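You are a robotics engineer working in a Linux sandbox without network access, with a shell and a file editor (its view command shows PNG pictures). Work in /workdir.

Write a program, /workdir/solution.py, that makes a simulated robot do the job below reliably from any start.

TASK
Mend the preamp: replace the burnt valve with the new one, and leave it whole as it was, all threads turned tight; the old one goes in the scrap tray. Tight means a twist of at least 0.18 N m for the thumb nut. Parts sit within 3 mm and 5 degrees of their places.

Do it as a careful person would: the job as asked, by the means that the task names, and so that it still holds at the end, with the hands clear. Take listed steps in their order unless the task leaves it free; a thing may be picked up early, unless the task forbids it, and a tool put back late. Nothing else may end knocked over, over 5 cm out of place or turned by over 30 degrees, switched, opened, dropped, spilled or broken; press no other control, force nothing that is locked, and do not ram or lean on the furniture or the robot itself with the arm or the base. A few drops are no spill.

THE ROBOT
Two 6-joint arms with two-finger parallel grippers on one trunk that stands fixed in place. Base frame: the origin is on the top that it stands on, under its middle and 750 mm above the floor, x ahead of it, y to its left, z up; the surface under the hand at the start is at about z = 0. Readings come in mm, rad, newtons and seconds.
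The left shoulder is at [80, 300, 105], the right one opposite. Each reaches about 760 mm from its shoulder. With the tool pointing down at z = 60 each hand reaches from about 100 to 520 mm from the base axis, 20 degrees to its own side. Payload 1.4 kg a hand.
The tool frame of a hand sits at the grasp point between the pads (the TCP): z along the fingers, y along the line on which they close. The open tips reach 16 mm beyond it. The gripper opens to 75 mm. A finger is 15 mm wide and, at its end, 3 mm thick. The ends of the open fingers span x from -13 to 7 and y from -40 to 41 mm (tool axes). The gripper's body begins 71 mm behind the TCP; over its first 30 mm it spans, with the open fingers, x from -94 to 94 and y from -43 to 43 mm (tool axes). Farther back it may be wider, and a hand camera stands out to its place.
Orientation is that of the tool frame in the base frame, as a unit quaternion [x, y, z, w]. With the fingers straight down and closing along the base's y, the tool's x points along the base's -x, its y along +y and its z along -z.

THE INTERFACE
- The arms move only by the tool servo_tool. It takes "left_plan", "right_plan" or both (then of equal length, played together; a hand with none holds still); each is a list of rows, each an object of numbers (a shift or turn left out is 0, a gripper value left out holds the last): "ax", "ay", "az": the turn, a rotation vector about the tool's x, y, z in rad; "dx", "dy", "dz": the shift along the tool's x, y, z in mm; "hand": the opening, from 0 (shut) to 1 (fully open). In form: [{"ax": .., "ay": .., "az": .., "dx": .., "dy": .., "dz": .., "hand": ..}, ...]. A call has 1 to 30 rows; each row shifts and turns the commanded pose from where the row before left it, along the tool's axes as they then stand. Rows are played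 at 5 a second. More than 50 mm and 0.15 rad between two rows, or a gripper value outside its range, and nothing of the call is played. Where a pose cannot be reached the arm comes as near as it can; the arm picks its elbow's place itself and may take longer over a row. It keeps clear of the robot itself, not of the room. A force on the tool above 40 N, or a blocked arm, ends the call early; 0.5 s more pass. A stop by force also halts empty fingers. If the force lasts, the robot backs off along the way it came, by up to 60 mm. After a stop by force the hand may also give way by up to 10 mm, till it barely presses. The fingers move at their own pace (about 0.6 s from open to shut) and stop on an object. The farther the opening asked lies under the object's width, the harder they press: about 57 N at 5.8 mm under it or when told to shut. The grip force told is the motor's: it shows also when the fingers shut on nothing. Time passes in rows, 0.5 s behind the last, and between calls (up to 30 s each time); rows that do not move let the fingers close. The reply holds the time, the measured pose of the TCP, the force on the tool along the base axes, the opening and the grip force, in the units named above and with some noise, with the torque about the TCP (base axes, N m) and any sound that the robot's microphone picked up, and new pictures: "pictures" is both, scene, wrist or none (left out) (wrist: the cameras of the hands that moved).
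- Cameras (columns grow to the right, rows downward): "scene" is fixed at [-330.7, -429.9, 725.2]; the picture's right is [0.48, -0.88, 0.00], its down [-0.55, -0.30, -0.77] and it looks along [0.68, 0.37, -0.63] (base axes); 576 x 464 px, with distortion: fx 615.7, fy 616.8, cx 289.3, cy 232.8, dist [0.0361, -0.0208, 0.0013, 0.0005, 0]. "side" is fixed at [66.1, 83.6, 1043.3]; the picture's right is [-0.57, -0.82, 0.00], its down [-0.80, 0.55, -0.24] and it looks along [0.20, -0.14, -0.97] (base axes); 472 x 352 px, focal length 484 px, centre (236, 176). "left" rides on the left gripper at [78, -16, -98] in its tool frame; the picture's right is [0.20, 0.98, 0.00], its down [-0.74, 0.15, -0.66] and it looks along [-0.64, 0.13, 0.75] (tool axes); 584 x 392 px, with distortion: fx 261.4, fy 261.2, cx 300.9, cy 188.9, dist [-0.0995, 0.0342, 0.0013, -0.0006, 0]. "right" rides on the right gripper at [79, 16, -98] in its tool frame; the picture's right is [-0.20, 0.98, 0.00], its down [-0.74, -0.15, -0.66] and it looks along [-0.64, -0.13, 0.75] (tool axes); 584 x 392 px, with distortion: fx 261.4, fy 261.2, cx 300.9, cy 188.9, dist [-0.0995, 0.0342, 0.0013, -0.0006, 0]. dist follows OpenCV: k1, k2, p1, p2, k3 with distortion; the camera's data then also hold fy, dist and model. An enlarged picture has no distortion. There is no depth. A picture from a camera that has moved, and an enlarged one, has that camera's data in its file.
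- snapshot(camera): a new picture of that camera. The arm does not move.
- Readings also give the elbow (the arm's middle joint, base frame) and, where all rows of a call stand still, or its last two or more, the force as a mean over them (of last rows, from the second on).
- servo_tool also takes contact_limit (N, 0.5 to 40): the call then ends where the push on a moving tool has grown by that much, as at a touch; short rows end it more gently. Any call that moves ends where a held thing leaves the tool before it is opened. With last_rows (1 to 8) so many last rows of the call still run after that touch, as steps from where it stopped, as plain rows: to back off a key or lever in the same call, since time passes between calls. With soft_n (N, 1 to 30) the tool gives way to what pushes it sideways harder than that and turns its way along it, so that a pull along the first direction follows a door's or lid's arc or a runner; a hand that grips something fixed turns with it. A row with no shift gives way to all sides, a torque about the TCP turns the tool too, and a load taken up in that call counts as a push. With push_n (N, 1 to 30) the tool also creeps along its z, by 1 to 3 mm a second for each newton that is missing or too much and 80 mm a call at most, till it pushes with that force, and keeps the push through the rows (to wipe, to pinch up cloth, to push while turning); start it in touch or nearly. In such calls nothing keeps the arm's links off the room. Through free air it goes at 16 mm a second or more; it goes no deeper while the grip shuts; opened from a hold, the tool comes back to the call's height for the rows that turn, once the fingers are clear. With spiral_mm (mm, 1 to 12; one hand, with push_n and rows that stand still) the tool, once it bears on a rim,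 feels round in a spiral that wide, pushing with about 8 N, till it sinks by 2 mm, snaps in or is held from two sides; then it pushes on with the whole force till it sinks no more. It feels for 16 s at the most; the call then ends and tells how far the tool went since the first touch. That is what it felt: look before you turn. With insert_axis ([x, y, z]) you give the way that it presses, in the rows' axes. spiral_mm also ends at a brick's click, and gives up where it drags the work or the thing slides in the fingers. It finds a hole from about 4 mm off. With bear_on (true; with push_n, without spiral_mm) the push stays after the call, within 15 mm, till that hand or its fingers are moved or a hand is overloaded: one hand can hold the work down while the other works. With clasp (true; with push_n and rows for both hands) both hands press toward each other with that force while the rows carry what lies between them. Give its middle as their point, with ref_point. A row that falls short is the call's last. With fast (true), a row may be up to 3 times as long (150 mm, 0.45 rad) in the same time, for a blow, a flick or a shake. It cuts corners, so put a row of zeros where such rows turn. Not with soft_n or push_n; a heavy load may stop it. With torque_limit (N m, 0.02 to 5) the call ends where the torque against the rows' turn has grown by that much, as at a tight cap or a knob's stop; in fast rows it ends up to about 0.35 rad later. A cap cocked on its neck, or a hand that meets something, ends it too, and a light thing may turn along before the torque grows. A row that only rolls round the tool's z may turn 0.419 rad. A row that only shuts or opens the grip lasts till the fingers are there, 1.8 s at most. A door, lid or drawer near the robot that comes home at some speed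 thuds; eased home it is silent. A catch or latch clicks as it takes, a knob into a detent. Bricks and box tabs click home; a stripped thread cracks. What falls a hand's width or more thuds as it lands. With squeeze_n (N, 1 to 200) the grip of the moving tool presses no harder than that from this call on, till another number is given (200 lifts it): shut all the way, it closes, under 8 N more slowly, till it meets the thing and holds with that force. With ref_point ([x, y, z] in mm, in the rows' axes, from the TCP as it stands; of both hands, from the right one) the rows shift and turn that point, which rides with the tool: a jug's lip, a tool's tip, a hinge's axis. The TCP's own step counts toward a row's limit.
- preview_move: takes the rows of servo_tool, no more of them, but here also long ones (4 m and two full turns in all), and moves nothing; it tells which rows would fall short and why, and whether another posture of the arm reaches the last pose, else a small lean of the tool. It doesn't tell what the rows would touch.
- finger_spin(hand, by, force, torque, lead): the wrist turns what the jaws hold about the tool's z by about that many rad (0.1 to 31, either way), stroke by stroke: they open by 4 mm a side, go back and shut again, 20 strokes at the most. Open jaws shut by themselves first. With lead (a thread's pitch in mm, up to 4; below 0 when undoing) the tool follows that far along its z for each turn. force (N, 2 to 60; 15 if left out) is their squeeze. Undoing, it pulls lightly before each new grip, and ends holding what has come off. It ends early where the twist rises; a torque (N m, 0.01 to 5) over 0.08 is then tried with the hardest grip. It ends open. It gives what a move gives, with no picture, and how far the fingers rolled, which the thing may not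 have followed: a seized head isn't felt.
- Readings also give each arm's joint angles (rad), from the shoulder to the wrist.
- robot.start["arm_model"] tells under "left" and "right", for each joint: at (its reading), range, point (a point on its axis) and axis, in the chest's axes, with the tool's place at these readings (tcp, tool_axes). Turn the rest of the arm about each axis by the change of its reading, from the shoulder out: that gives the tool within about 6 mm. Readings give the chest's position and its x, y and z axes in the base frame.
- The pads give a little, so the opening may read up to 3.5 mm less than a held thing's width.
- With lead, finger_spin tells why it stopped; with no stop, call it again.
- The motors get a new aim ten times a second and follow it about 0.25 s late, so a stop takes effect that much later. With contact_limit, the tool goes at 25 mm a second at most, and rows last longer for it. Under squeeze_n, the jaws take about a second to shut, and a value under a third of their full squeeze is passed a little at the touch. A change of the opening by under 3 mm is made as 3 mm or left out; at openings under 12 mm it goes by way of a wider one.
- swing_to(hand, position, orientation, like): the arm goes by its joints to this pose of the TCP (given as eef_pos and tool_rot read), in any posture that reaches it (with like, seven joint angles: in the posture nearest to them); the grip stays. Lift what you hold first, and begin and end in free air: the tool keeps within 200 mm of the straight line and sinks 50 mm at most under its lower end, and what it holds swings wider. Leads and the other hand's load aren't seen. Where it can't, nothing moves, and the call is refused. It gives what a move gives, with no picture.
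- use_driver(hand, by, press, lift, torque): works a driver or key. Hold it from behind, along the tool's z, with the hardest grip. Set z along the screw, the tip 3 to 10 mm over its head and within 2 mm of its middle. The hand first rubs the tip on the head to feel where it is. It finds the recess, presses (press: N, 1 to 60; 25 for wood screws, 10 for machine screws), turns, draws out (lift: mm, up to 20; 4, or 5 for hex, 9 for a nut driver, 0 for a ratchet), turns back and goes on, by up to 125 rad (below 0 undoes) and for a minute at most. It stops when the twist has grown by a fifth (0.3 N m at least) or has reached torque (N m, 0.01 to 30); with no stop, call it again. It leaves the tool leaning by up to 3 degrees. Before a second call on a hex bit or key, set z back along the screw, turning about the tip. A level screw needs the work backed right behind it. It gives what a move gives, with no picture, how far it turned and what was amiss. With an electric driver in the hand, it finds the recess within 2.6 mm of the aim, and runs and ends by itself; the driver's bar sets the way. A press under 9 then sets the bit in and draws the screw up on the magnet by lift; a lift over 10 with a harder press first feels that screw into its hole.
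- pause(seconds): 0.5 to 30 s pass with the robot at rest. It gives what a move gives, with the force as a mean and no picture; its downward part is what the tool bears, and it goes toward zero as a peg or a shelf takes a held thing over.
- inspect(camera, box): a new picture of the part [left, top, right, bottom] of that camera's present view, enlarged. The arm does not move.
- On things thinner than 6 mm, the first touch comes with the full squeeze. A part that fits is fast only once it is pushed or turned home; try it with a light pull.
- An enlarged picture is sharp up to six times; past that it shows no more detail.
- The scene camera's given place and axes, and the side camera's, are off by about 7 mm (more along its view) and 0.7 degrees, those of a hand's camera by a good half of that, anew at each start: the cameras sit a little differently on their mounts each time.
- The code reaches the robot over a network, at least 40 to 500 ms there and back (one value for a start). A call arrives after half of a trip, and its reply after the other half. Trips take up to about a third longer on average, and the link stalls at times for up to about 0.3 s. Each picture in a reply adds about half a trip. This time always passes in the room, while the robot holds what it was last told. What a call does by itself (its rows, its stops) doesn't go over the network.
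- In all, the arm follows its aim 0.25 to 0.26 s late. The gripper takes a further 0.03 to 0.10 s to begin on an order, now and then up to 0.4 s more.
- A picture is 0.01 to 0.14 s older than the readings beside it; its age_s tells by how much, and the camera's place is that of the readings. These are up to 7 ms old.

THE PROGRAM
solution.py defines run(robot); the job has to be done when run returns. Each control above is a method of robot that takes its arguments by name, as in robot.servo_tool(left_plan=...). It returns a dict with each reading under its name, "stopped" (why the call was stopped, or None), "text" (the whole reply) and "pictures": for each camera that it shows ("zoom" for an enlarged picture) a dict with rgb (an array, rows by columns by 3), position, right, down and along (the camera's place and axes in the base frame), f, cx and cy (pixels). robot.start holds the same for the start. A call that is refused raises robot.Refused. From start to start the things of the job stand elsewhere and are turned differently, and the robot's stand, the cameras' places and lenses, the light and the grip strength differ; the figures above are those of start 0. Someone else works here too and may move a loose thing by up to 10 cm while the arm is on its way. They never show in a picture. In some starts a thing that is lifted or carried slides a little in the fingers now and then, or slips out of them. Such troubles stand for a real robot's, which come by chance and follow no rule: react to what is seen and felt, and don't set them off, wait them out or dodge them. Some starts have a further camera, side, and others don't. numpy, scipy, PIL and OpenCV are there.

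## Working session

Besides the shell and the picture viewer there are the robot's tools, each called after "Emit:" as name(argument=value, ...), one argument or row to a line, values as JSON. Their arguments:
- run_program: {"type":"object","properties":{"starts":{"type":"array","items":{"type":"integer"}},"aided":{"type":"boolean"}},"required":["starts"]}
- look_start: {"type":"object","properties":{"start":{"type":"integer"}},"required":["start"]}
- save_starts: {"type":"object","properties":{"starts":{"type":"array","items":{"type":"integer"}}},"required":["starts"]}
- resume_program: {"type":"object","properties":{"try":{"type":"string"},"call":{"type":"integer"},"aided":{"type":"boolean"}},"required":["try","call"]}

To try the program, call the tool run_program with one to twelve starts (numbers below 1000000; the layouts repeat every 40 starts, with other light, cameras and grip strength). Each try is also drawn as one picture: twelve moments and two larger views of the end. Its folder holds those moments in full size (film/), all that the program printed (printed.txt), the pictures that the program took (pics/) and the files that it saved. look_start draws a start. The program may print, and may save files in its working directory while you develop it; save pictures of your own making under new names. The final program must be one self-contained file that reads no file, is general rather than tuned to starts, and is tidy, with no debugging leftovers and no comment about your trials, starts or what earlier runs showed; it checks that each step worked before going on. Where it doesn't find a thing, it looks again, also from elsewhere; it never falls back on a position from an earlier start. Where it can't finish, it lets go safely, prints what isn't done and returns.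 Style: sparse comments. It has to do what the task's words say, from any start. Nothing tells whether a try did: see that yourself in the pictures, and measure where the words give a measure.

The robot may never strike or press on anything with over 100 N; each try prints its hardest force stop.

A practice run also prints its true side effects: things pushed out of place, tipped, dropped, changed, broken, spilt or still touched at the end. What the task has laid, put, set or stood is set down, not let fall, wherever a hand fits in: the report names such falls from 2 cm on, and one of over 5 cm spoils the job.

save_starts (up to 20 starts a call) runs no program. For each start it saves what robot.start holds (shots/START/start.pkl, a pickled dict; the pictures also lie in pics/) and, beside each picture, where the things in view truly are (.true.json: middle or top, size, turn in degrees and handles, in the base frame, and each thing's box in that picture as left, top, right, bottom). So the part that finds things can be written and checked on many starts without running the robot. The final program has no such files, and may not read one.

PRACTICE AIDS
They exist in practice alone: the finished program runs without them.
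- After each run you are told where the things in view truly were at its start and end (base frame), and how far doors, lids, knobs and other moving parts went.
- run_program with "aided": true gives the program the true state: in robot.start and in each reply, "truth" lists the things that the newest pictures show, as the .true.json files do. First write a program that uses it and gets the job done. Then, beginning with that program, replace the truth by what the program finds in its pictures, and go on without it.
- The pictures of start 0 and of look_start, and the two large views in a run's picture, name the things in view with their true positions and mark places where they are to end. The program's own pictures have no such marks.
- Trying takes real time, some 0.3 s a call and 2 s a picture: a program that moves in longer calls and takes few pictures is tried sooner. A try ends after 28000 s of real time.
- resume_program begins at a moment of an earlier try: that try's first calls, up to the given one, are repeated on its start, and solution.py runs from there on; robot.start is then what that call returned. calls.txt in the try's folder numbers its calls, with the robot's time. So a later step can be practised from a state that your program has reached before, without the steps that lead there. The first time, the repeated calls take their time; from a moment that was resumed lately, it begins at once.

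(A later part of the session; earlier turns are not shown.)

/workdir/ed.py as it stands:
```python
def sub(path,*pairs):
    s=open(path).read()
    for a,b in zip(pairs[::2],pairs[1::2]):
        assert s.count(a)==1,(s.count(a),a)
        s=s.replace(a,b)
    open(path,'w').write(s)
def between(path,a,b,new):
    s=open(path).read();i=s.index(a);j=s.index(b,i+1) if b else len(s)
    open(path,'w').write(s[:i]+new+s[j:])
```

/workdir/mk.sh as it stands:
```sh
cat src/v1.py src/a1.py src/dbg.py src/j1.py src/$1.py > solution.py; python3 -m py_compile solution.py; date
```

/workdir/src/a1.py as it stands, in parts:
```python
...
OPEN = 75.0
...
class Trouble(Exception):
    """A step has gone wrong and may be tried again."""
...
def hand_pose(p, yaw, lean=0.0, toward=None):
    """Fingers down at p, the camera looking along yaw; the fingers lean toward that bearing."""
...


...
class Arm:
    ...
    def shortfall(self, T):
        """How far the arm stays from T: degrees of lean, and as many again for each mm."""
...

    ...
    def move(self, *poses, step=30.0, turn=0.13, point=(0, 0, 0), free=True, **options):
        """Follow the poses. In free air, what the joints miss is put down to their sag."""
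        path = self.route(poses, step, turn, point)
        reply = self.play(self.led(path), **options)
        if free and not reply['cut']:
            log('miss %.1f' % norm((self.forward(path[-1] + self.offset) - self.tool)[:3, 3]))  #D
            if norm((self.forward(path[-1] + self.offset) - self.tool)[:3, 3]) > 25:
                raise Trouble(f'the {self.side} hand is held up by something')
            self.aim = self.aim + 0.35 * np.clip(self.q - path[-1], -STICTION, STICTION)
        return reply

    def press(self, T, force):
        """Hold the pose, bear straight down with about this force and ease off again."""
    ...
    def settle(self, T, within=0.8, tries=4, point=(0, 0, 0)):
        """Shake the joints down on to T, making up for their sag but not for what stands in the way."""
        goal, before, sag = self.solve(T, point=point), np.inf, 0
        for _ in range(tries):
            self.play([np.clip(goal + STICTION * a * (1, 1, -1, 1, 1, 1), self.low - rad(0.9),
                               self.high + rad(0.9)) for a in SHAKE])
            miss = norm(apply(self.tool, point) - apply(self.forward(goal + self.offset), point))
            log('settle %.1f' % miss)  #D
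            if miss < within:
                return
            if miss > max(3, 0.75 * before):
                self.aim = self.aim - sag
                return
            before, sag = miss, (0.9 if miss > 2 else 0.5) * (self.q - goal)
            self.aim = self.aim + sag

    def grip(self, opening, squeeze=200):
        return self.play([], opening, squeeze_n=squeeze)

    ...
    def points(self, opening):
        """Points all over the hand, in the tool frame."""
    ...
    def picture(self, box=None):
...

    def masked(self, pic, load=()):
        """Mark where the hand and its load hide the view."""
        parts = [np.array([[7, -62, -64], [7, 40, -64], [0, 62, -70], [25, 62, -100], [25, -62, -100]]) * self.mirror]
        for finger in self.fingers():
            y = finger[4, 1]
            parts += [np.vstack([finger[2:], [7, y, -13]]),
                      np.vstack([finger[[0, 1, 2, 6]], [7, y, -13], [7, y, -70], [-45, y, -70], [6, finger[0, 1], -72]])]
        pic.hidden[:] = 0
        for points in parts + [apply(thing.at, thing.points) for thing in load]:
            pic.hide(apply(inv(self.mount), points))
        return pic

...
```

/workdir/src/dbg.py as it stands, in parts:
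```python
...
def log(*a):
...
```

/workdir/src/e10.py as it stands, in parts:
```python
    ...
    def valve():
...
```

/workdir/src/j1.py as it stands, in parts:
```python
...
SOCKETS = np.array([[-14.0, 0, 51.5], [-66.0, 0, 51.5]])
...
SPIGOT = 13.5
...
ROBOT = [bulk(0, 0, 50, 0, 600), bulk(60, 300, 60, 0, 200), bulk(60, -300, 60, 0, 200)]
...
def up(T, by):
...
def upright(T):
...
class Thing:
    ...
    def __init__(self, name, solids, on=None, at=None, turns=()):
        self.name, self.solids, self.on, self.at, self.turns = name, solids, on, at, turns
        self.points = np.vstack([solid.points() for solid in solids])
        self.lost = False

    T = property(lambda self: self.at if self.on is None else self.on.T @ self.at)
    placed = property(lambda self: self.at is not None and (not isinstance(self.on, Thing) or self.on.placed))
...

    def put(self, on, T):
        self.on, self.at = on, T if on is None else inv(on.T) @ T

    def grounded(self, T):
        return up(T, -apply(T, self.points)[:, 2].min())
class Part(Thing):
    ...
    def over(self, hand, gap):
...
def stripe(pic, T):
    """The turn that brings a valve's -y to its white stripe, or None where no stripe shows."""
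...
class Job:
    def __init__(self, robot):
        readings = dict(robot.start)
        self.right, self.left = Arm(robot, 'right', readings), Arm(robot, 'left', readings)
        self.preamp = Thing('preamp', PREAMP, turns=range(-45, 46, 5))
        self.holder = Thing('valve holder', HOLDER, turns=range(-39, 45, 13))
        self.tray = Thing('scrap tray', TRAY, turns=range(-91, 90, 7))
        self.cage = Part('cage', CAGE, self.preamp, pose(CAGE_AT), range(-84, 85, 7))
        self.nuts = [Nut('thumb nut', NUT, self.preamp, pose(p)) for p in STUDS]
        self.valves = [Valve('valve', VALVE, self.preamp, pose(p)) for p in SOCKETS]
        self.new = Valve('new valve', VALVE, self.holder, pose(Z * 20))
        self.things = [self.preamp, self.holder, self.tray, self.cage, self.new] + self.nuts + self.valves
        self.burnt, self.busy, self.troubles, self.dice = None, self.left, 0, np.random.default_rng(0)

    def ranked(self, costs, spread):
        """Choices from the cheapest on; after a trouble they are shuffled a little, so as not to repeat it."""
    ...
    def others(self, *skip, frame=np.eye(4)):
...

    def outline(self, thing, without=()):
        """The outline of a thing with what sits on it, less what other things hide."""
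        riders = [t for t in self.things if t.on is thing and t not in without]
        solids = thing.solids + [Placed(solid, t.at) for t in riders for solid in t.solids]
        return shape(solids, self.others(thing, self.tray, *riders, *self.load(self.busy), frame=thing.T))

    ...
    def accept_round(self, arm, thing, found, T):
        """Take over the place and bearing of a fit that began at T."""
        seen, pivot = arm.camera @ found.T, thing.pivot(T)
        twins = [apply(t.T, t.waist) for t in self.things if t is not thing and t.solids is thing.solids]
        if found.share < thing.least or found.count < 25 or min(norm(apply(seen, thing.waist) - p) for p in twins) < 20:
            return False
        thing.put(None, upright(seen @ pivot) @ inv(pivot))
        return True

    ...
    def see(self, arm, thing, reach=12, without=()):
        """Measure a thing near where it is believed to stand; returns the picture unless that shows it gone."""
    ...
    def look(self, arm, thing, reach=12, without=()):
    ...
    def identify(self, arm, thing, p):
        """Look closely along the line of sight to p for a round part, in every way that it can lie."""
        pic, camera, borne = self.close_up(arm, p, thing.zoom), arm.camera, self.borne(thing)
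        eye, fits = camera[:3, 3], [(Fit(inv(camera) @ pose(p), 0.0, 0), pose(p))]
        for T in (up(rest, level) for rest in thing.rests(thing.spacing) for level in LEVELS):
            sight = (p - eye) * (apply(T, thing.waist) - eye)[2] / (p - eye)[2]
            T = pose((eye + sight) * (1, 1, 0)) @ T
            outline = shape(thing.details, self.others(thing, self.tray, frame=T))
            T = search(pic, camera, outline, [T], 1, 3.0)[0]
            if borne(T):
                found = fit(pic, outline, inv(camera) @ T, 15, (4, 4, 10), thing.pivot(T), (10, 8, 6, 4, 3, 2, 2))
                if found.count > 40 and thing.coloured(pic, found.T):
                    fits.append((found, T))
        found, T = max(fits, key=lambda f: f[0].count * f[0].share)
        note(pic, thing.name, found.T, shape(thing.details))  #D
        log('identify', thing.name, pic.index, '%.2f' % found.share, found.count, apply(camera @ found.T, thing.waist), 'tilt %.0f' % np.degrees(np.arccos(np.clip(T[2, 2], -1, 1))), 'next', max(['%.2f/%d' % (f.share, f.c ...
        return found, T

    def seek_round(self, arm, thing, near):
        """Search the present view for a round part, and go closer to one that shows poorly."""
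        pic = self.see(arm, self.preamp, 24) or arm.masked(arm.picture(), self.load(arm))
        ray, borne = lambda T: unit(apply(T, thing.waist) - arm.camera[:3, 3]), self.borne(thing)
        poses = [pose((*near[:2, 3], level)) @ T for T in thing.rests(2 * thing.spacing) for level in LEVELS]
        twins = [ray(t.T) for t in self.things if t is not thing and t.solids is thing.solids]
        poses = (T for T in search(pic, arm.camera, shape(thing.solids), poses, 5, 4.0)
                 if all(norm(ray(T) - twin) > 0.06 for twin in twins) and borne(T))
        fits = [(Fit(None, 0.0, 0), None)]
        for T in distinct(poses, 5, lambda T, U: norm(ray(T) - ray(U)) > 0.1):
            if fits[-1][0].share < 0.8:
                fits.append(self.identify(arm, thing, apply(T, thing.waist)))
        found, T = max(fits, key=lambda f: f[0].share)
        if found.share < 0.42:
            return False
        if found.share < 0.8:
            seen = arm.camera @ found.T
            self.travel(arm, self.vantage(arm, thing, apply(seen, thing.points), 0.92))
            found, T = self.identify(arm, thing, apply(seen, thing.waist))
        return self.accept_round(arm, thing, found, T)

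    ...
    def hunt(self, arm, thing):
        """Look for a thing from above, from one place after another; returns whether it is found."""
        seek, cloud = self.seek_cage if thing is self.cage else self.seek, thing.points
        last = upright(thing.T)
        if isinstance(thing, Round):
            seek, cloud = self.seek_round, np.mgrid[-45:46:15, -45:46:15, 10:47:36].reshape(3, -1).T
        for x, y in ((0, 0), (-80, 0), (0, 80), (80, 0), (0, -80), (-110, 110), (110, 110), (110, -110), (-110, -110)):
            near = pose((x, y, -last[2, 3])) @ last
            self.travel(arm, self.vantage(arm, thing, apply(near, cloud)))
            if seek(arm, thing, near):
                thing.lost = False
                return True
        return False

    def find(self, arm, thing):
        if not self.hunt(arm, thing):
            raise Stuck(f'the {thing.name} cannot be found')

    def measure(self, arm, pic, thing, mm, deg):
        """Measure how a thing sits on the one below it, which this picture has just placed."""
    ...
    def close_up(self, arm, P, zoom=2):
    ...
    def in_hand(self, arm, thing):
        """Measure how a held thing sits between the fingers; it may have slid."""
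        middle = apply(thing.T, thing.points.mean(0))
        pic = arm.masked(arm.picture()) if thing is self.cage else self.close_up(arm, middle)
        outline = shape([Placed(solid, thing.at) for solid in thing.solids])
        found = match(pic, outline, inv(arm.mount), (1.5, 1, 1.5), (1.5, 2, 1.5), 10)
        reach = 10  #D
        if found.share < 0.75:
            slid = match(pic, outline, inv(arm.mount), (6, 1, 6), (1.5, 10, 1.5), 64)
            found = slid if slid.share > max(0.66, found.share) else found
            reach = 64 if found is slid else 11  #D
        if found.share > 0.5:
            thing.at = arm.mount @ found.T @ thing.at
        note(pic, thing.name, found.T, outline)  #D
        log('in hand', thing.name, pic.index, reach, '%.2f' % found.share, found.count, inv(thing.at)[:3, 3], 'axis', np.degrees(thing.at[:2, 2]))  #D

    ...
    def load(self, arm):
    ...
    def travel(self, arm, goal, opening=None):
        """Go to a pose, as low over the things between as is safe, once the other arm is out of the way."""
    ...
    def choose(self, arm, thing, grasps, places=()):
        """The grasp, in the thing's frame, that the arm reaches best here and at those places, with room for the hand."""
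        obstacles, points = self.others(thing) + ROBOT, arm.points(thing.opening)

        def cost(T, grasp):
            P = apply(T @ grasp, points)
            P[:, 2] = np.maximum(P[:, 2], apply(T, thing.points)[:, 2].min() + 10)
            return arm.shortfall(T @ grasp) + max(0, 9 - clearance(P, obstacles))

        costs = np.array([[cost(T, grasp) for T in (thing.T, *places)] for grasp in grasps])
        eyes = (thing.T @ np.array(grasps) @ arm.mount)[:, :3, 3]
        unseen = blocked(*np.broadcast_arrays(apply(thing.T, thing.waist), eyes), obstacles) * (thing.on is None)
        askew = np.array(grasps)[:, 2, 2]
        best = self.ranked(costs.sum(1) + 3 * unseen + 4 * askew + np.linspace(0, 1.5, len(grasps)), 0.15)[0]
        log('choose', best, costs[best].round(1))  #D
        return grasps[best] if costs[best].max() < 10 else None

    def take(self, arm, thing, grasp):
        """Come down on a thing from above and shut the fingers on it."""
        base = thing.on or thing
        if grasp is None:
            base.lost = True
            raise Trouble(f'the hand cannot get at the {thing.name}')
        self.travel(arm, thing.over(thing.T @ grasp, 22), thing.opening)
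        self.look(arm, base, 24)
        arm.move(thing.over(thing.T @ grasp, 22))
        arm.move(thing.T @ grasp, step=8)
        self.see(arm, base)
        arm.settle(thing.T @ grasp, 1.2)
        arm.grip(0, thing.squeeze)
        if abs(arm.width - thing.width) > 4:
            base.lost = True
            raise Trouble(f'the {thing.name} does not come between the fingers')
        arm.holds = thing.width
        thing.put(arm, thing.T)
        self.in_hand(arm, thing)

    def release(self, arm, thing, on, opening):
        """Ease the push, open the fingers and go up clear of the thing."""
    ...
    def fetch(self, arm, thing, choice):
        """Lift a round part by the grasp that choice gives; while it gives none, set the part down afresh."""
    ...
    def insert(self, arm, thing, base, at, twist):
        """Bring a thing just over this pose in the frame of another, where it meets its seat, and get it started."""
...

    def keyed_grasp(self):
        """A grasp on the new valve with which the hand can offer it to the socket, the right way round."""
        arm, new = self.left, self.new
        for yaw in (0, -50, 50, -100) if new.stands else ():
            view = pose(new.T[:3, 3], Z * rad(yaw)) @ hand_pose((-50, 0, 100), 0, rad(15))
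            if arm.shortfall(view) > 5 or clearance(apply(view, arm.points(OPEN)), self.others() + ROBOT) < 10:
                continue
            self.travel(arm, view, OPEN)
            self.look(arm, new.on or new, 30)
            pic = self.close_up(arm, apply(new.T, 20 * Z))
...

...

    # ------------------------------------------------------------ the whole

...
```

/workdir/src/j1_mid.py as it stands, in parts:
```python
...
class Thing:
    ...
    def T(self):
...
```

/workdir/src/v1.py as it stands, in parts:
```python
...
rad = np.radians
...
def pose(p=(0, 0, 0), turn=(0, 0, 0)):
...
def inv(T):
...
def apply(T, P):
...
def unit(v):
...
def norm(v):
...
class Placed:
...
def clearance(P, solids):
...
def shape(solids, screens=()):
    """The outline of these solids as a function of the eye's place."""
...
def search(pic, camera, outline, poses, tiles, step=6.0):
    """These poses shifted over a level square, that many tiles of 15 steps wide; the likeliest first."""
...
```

```bash
cd /workdir; cp src/j1.py src/j1_025.py; cp src/a1.py src/a1_025.py; cat > edit10.py <<'E'
from ed import sub, between
J='src/j1.py';A='src/a1.py'
sub(A,"self.tool)[:3, 3]) > 25:","self.tool)[:3, 3]) > 18:")
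sub(A,'''        """Shake the joints down on to T, making up for their sag but not for what stands in the way."""''',
'''        """Shake the joints down on to T, making up for sag but not for an obstacle; returns the distance left."""''')
sub(A,"""            if miss < within:
                return
""","""            if miss < within:
                break
""","""                self.aim = self.aim - sag
                return
""","""                self.aim = self.aim - sag
                break
""","""            self.aim = self.aim + sag

""","""            self.aim = self.aim + sag
        return miss

""")
sub(A,'''    def masked(self, pic, load=()):
        """Mark where the hand and its load hide the view."""''','''    def masked(self, pic, things=()):
        """Mark where the hand and these things hide the view."""''',
"[apply(thing.at, thing.points) for thing in load]","[apply(inv(self.tool) @ thing.T, thing.points) for thing in things]")

sub(J,"        self.lost = False\n\n    T = property","        self.lost, self.let_go_at = False, None\n\n    T = property")
sub(J,"""    def put(self, on, T):
""","""    def put(self, on, T):
        if isinstance(self.on, Arm):
            self.let_go_at = T
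""")
sub(J,"        self.burnt, self.busy, self.troubles, self.dice = None, self.left, 0, np.random.default_rng(0)\n",
"""        self.burnt, self.snapped, self.busy = None, False, self.left
        self.troubles, self.failed, self.dice = 0, [], np.random.default_rng(0)
""")
sub(J,"""    def outline(self, thing, without=()):""","""    def twins(self, thing):
        return [t for t in self.things if t is not thing and t.solids is thing.solids]

    def outline(self, thing, without=()):""")
sub(J,"""        twins = [apply(t.T, t.waist) for t in self.things if t is not thing and t.solids is thing.solids]
        if found.share < thing.least or found.count < 25 or min(norm(apply(seen, thing.waist) - p) for p in twins) < 20:
""","""        apart = min(norm(apply(seen - twin.T, thing.waist)) for twin in self.twins(thing))
        if found.share < thing.least or found.count < 25 or apart < 20:
""")
sub(J,"""        pic, camera, borne = self.close_up(arm, p, thing.zoom), arm.camera, self.borne(thing)
""","""        pic = arm.masked(self.close_up(arm, p, thing.zoom), self.twins(thing))
        camera, borne = arm.camera, self.borne(thing)
""")
sub(J,"""        pic = self.see(arm, self.preamp, 24) or arm.masked(arm.picture(), self.load(arm))
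""","""        pic = arm.masked(self.see(arm, self.preamp, 24) or arm.picture(), self.twins(thing))
""")
sub(J,"""        twins = [ray(t.T) for t in self.things if t is not thing and t.solids is thing.solids]
        poses = (T for T in search(pic, arm.camera, shape(thing.solids), poses, 5, 4.0)
                 if all(norm(ray(T) - twin) > 0.06 for twin in twins) and borne(T))
""","""        poses = filter(borne, search(pic, arm.camera, shape(thing.solids), poses, 5, 4.0))
""")
sub(J,"        last = upright(thing.T)\n","        last = upright(thing.T if thing.let_go_at is None else thing.let_go_at)\n")
sub(J,"""    def find(self, arm, thing):
        if not self.hunt(arm, thing):
""",'''    def fallen_back(self, arm, valve):
        """Whether a valve has dropped into the holder or into the free socket."""
        was = valve.T
        for base, at in ((self.holder, pose(Z * 20)), (self.preamp, pose(SOCKETS[self.burnt] + 2 * Z))):
            valve.put(base, base.T @ at)
            if norm((valve.T - was)[:2, 3]) < 45 and self.see(arm, base, 24, [valve]):
                if self.measure(arm, self.close_up(arm, apply(valve.T, 20 * Z)), valve, (0.5, 0.5, 2), (1, 1, 0.1)) > 0.6:
                    valve.at, valve.lost = at, False
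                    return True
        valve.put(None, was)
        return False

    def find(self, arm, thing):
        if not (isinstance(thing, Valve) and self.fallen_back(arm, thing) or self.hunt(arm, thing)):
''')
sub(J,"""        outline = shape([Placed(solid, thing.at) for solid in thing.solids])
""","""        valves = self.others(thing, self.preamp, self.holder, self.tray, self.cage, frame=arm.tool)
        outline = shape([Placed(solid, thing.at) for solid in thing.solids], valves)
""","slid.share > max(0.66, found.share)","slid.share > max(0.66, found.share + 0.15)")
sub(J,"""        best = self.ranked(costs.sum(1) + 3 * unseen + 4 * askew + np.linspace(0, 1.5, len(grasps)), 0.15)[0]
""","""        tried = np.array([sum(norm((thing.T @ grasp - T) * (30, 30, 30, 1)) < 14 for T in self.failed) for grasp in grasps])
        best = self.ranked(costs.sum(1) + 3 * unseen + 4 * askew + 4 * tried + np.linspace(0, 1.5, len(grasps)), 0.15)[0]
""")
sub(J,"""        self.travel(arm, thing.over(thing.T @ grasp, 22), thing.opening)
        self.look(arm, base, 24)
""","""        self.failed.append(thing.T @ grasp)
        self.travel(arm, thing.over(thing.T @ grasp, 22), thing.opening)
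        self.look(arm, base, 24)
        self.failed[-1] = thing.T @ grasp
""","""        arm.settle(thing.T @ grasp, 1.2)
""","""        if arm.settle(thing.T @ grasp, 1.2) > 7:
            raise Trouble(f'the hand does not get down to the {thing.name}')
""","""        arm.holds = thing.width
        thing.put(arm, thing.T)
""","""        arm.holds, self.failed = thing.width, []
        thing.put(arm, thing.T)
""")
between(J,"    def keyed_grasp(self","    # ------------------------------------------------------------ the whole",'''    def socket_grasp(self):
        """A grasp on the new valve with which the hand can offer it to the socket, the right way round."""
        seat = self.preamp.T @ pose(SOCKETS[self.burnt])
        grasps = [hand_pose((0, 0, 45), rad(yaw), rad(lean)) for lean in (30, 35, 25, 40) for yaw in (35, 45, 25, 15, 60)]
        return self.choose(self.left, self.new, grasps, [seat, up(seat, 50)])

    def keyed_grasp(self):
        """Look round the new valve, if it stands, for its stripe, and choose the grasp by that."""
        arm, new = self.left, self.new
        for yaw in (0, -50, 50, -100) if new.stands else ():
            view = pose(new.T[:3, 3], Z * rad(yaw)) @ hand_pose((-50, 0, 100), 0, rad(15))
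            if arm.shortfall(view) > 5 or clearance(apply(view, arm.points(OPEN)), self.others() + ROBOT) < 10:
                continue
            self.travel(arm, view, OPEN)
            self.look(arm, new.on or new, 30)
            pic = self.close_up(arm, apply(new.T, 20 * Z))
            self.measure(arm, pic, new, (1.5, 1.5, 0.5), (1, 1, 0.1))
            spin = stripe(pic, inv(arm.camera) @ new.T)
            if spin is not None:
                new.at = new.at @ spin
                return self.socket_grasp()
        return None

    def over_socket(self, z):
        return self.preamp.T @ pose(SOCKETS[self.burnt] + Z * z) @ inv(self.new.at)

    def offer(self):
        """Bring the held valve to its socket and get its spigot in."""
        arm, new = self.left, self.new
        self.in_hand(arm, new)
        self.find(arm, self.preamp)
        homeward = unit((arm.pivots[0] - self.over_socket(0)[:3, 3]) * (1, 1, 0))
        self.travel(arm, pose(70 * homeward) @ self.over_socket(100))
        self.see(arm, self.preamp, 24)
        self.travel(arm, self.over_socket(40))
        self.look(arm, self.preamp, 20)
        self.in_hand(arm, new)
        arm.move(self.over_socket(40), point=new.at[:3, 3])
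        self.insert(arm, new, self.preamp, pose(SOCKETS[self.burnt] + Z * (SPIGOT - 1)), rad(4))

    def push_home(self):
        """Push the valve into its socket and let go of it; returns whether it was heard to snap in."""
        arm, snapped = self.left, False
        arm.move(self.over_socket(0), step=2, free=False)
        for force in (25, 28, 31):
            if not snapped:
                self.see(arm, self.preamp)
                sound = arm.press(self.over_socket(0), force)['text']
                snapped = 'snap' in sound or 'click' in sound
        log('push', snapped)  #D
        self.release(arm, self.new, self.preamp, 40)
        return snapped

    def plug_in(self):
        arm, new, seat = self.left, self.new, SOCKETS[self.burnt]
        if not self.snapped:
            if new.on is self.preamp:
                self.take(arm, new, self.socket_grasp())
                arm.move(up(arm.tool, 6), step=2, free=False)
            else:
                if new.on is not arm:
                    self.fetch(arm, new, self.keyed_grasp)
                self.offer()
            self.snapped = self.push_home()
        self.look(arm, self.preamp, without=[new])
        seen = self.measure(arm, self.close_up(arm, apply(new.T, 20 * Z)), new, (0.5, 0.5, 5), (2, 2, 0.1)) > 0.6
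        if seen and new.at[2, 3] > seat[2] + 6:
            new.put(None, new.T)
            new.lost, self.snapped = True, False
            raise Trouble('the new valve does not sit in its socket')
        new.at = pose(seat + 2 * Z * (not self.snapped))
        if not (self.snapped or seen and self.troubles > 3):
            raise Trouble('the new valve does not snap in')

''')
E
python3 edit10.py; sh mk.sh e7; python3 fake.py 0 | tail -2; sed -n 12,60p fake.py
```

```text
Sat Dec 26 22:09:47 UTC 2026
The preamp is mended.
cpu 21 s, robot 559 s
    inspect=snapshot
CMD={};ROWS=[0];JOB=[None]
def _call(self,name,**o):
    T=CMD.setdefault(id(self),self.forward(self.q));q=self.q;off=self.offset;self.offset=0*off
    rows=o.get(self.side+'_plan',[]);assert name!='servo_tool' or 0<len(rows)<=30;ROWS[0]+=len(rows)+3
    for r in rows:
        g=lambda ks:np.array([r.get(k,0) for k in ks]);d,a=g(('dx','dy','dz')),g(('ax','ay','az'));p=3 if o.get('fast') else 1
        assert norm(d)<=50*p and norm(a)<=.15*p,(d,a)
        T=T@pose(d,a)
        if 'hand' in r:self.readings[self.side+'_width']=max(r['hand']*75,55 if norm((JOB[0].cage.T@pose(Z*46)-self.tool)[:2,3])<15 else 26)
    if rows:q=self.aim.copy()
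    self.offset=off;CMD[id(self)]=T;qq=self.read('joint angles');qq[self.used]=q;self.readings[self.side+'_joint angles']=qq
    self.readings[self.side+'_ft_torque']=[0,0,3]
    return dict(stopped='torque' if 'torque_limit' in o and not o.get('fast') else None,text='click')
Arm.call=_call;Arm.led=lambda s,p:p
match=lambda pic,o,T0,*a,**k:(o(inv(T0)[:3,3]),Fit(T0,1.,99))[1]
Arm.calibrate=lambda *a:0
Job.seek=Job.seek_round=Round.coloured=lambda *a:True
_stripe=stripe;stripe=lambda *a:(_stripe(*a),np.eye(4))[1]
def _survey(job):
    JOB[0]=job;T=truth(job.right.robot.n)
    for th,name,alt in((job.preamp,'preamp',0),(job.tray,'scrap tray',(300,-380)),(job.holder,'valve holder',(290,190))):
        t=[t for t in T if t['name']==name];th.at=pose(t[0]['centre'][:2]+[0],Z*rad(t[0]['yaw'])) if t else pose((*alt,0),-Z*1.57)
    job.right.move(hand_pose((200,-200,168),rad(20)));job.burnt=int(os.environ.get('B',0))
    print('--',job.right.robot.n,job.preamp.T[:2,3],np.degrees(yaw_of(job.preamp.T)))
Job.survey=_survey
if __name__=='__main__':
    SHOW=os.environ.get('SHOW','spot,choose').split(',')
    log=lambda *a:print(*a) if a[0] in SHOW or str(a[0]).startswith('Trace') else None
    for n in map(int,sys.argv[1:]):
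        t=time.time();ROWS[0]=0;run(Fake(n));print('cpu %.0f s, robot %.0f s'%(time.time()-t,ROWS[0]/5))
```

```bash
cd /workdir && ls && cat mk.sh && wc -l src/v1.py src/a1.py src/dbg.py src/j1.py src/e7.py src/e12.py src/drop.py && cat src/e12.py src/drop.py src/e7.py
```

```text
__pycache__
ana1.py
cal2.py
cal3.py
cal4.py
cal_fing.py
cal_pre.py
cg.sh
dv.py
ed.py
edit1.py
edit10.py
edit2.py
edit3.py
edit4.py
edit5.py
edit6.py
edit7.py
edit8.py
edit9.py
fake.py
fing.pkl
hard.pkl
hl.sh
hold.pkl
kin.py
lg.sh
mk.sh
mont.py
o1.txt
ov.py
p1.py
pics
pre.pkl
runs
sg.sh
shots
slam.py
sm.py
solution.py
src
start0
stiff.py
summ.py
t_cal.py
t_col.py
t_col2.py
t_col3.py
t_fit0.py
t_fit1.py
t_fit2.py
t_fit3.py
t_id.py
t_ih.py
t_ih2.py
t_nut.py
t_prev.py
t_r2.py
t_reach.py
t_rec.py
t_search.py
t_stat.py
t_str.py
t_tilt.py
t_var.py
t_vm.py
tl.sh
tr.py
v
viewlog.py
cat src/v1.py src/a1.py src/dbg.py src/j1.py src/$1.py > solution.py; python3 -m py_compile solution.py; date
  402 src/v1.py
  281 src/a1.py
   69 src/dbg.py
 1053 src/j1.py
    1 src/e7.py
   28 src/e12.py
   14 src/drop.py
 1848 total
LEFT=[None]
_play=Arm.play
def _dplay(self,aims,opening=None,**o):
    if LEFT[0] is None or not self.holds or not len(aims) or len(aims)==len(SHAKE): return _play(self,aims,opening,**o)
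    qs=[self.aim]+list(aims);P=np.array([self.forward(q)[:3,3] for q in qs]);d=np.linalg.norm(np.diff(P,axis=0),axis=1);c=np.cumsum(d)
    if c[-1]<LEFT[0]:
        LEFT[0]-=c[-1];return _play(self,aims,opening,**o)
    k=int(np.searchsorted(c,LEFT[0]));f=1-(c[k]-LEFT[0])/max(d[k],1e-6);LEFT[0]=None
    _play(self,list(aims[:k])+[qs[k]+f*(qs[k+1]-qs[k])],opening,**o)
    p=self.tool[:3,3].round();self.grip(min(75,self.width+12));self.holds=0;self.call('pause',seconds=1.5)
    log('DROP',TAG[0],p);DROPS.append(p)
    raise Trouble('let go on purpose')
DROPS=[]
Arm.play=_dplay
PLAN={}
_ck=checkpoint
def checkpoint(job,name):
    _ck(job,name);LEFT[0]=PLAN.get(name)
_run=run
@guarded
def run(robot):
    rng=np.random.default_rng(int(robot.start['right_eef_pos'][0]*1000+robot.start['left_eef_pos'][2]*77)+1)
    PLAN[str(rng.choice(['nut0','nut1']))]=rng.uniform(5,200)
    PLAN[str(rng.choice(['open','laid']))]=rng.uniform(20,250)
    PLAN[str(rng.choice(['caged','tight1']))]=rng.uniform(10,250)
    if rng.random()<0.4: PLAN[str(rng.choice(['cage','plugged']))]=rng.uniform(10,95)
    print({k:int(v) for k,v in PLAN.items() if v})
    _run(robot)
LEFT=[None]
_play=Arm.play
def _dplay(self,aims,opening=None,**o):
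    if LEFT[0] is None or not self.holds or not len(aims) or len(aims)==len(SHAKE): return _play(self,aims,opening,**o)
    qs=[self.aim]+list(aims);P=np.array([self.forward(q)[:3,3] for q in qs]);d=np.linalg.norm(np.diff(P,axis=0),axis=1);c=np.cumsum(d)
    if c[-1]<LEFT[0]:
        LEFT[0]-=c[-1];return _play(self,aims,opening,**o)
    k=int(np.searchsorted(c,LEFT[0]));f=1-(c[k]-LEFT[0])/max(d[k],1e-6);LEFT[0]=None
    _play(self,list(aims[:k])+[qs[k]+f*(qs[k+1]-qs[k])],opening,**o)
    p=self.tool[:3,3].round();self.grip(min(75,self.width+12));self.holds=0;self.call('pause',seconds=1.5)
    log('DROP',TAG[0],p);DROPS.append(p)
    raise Trouble('let go on purpose')
DROPS=[]
Arm.play=_dplay
run=guarded(run)
```

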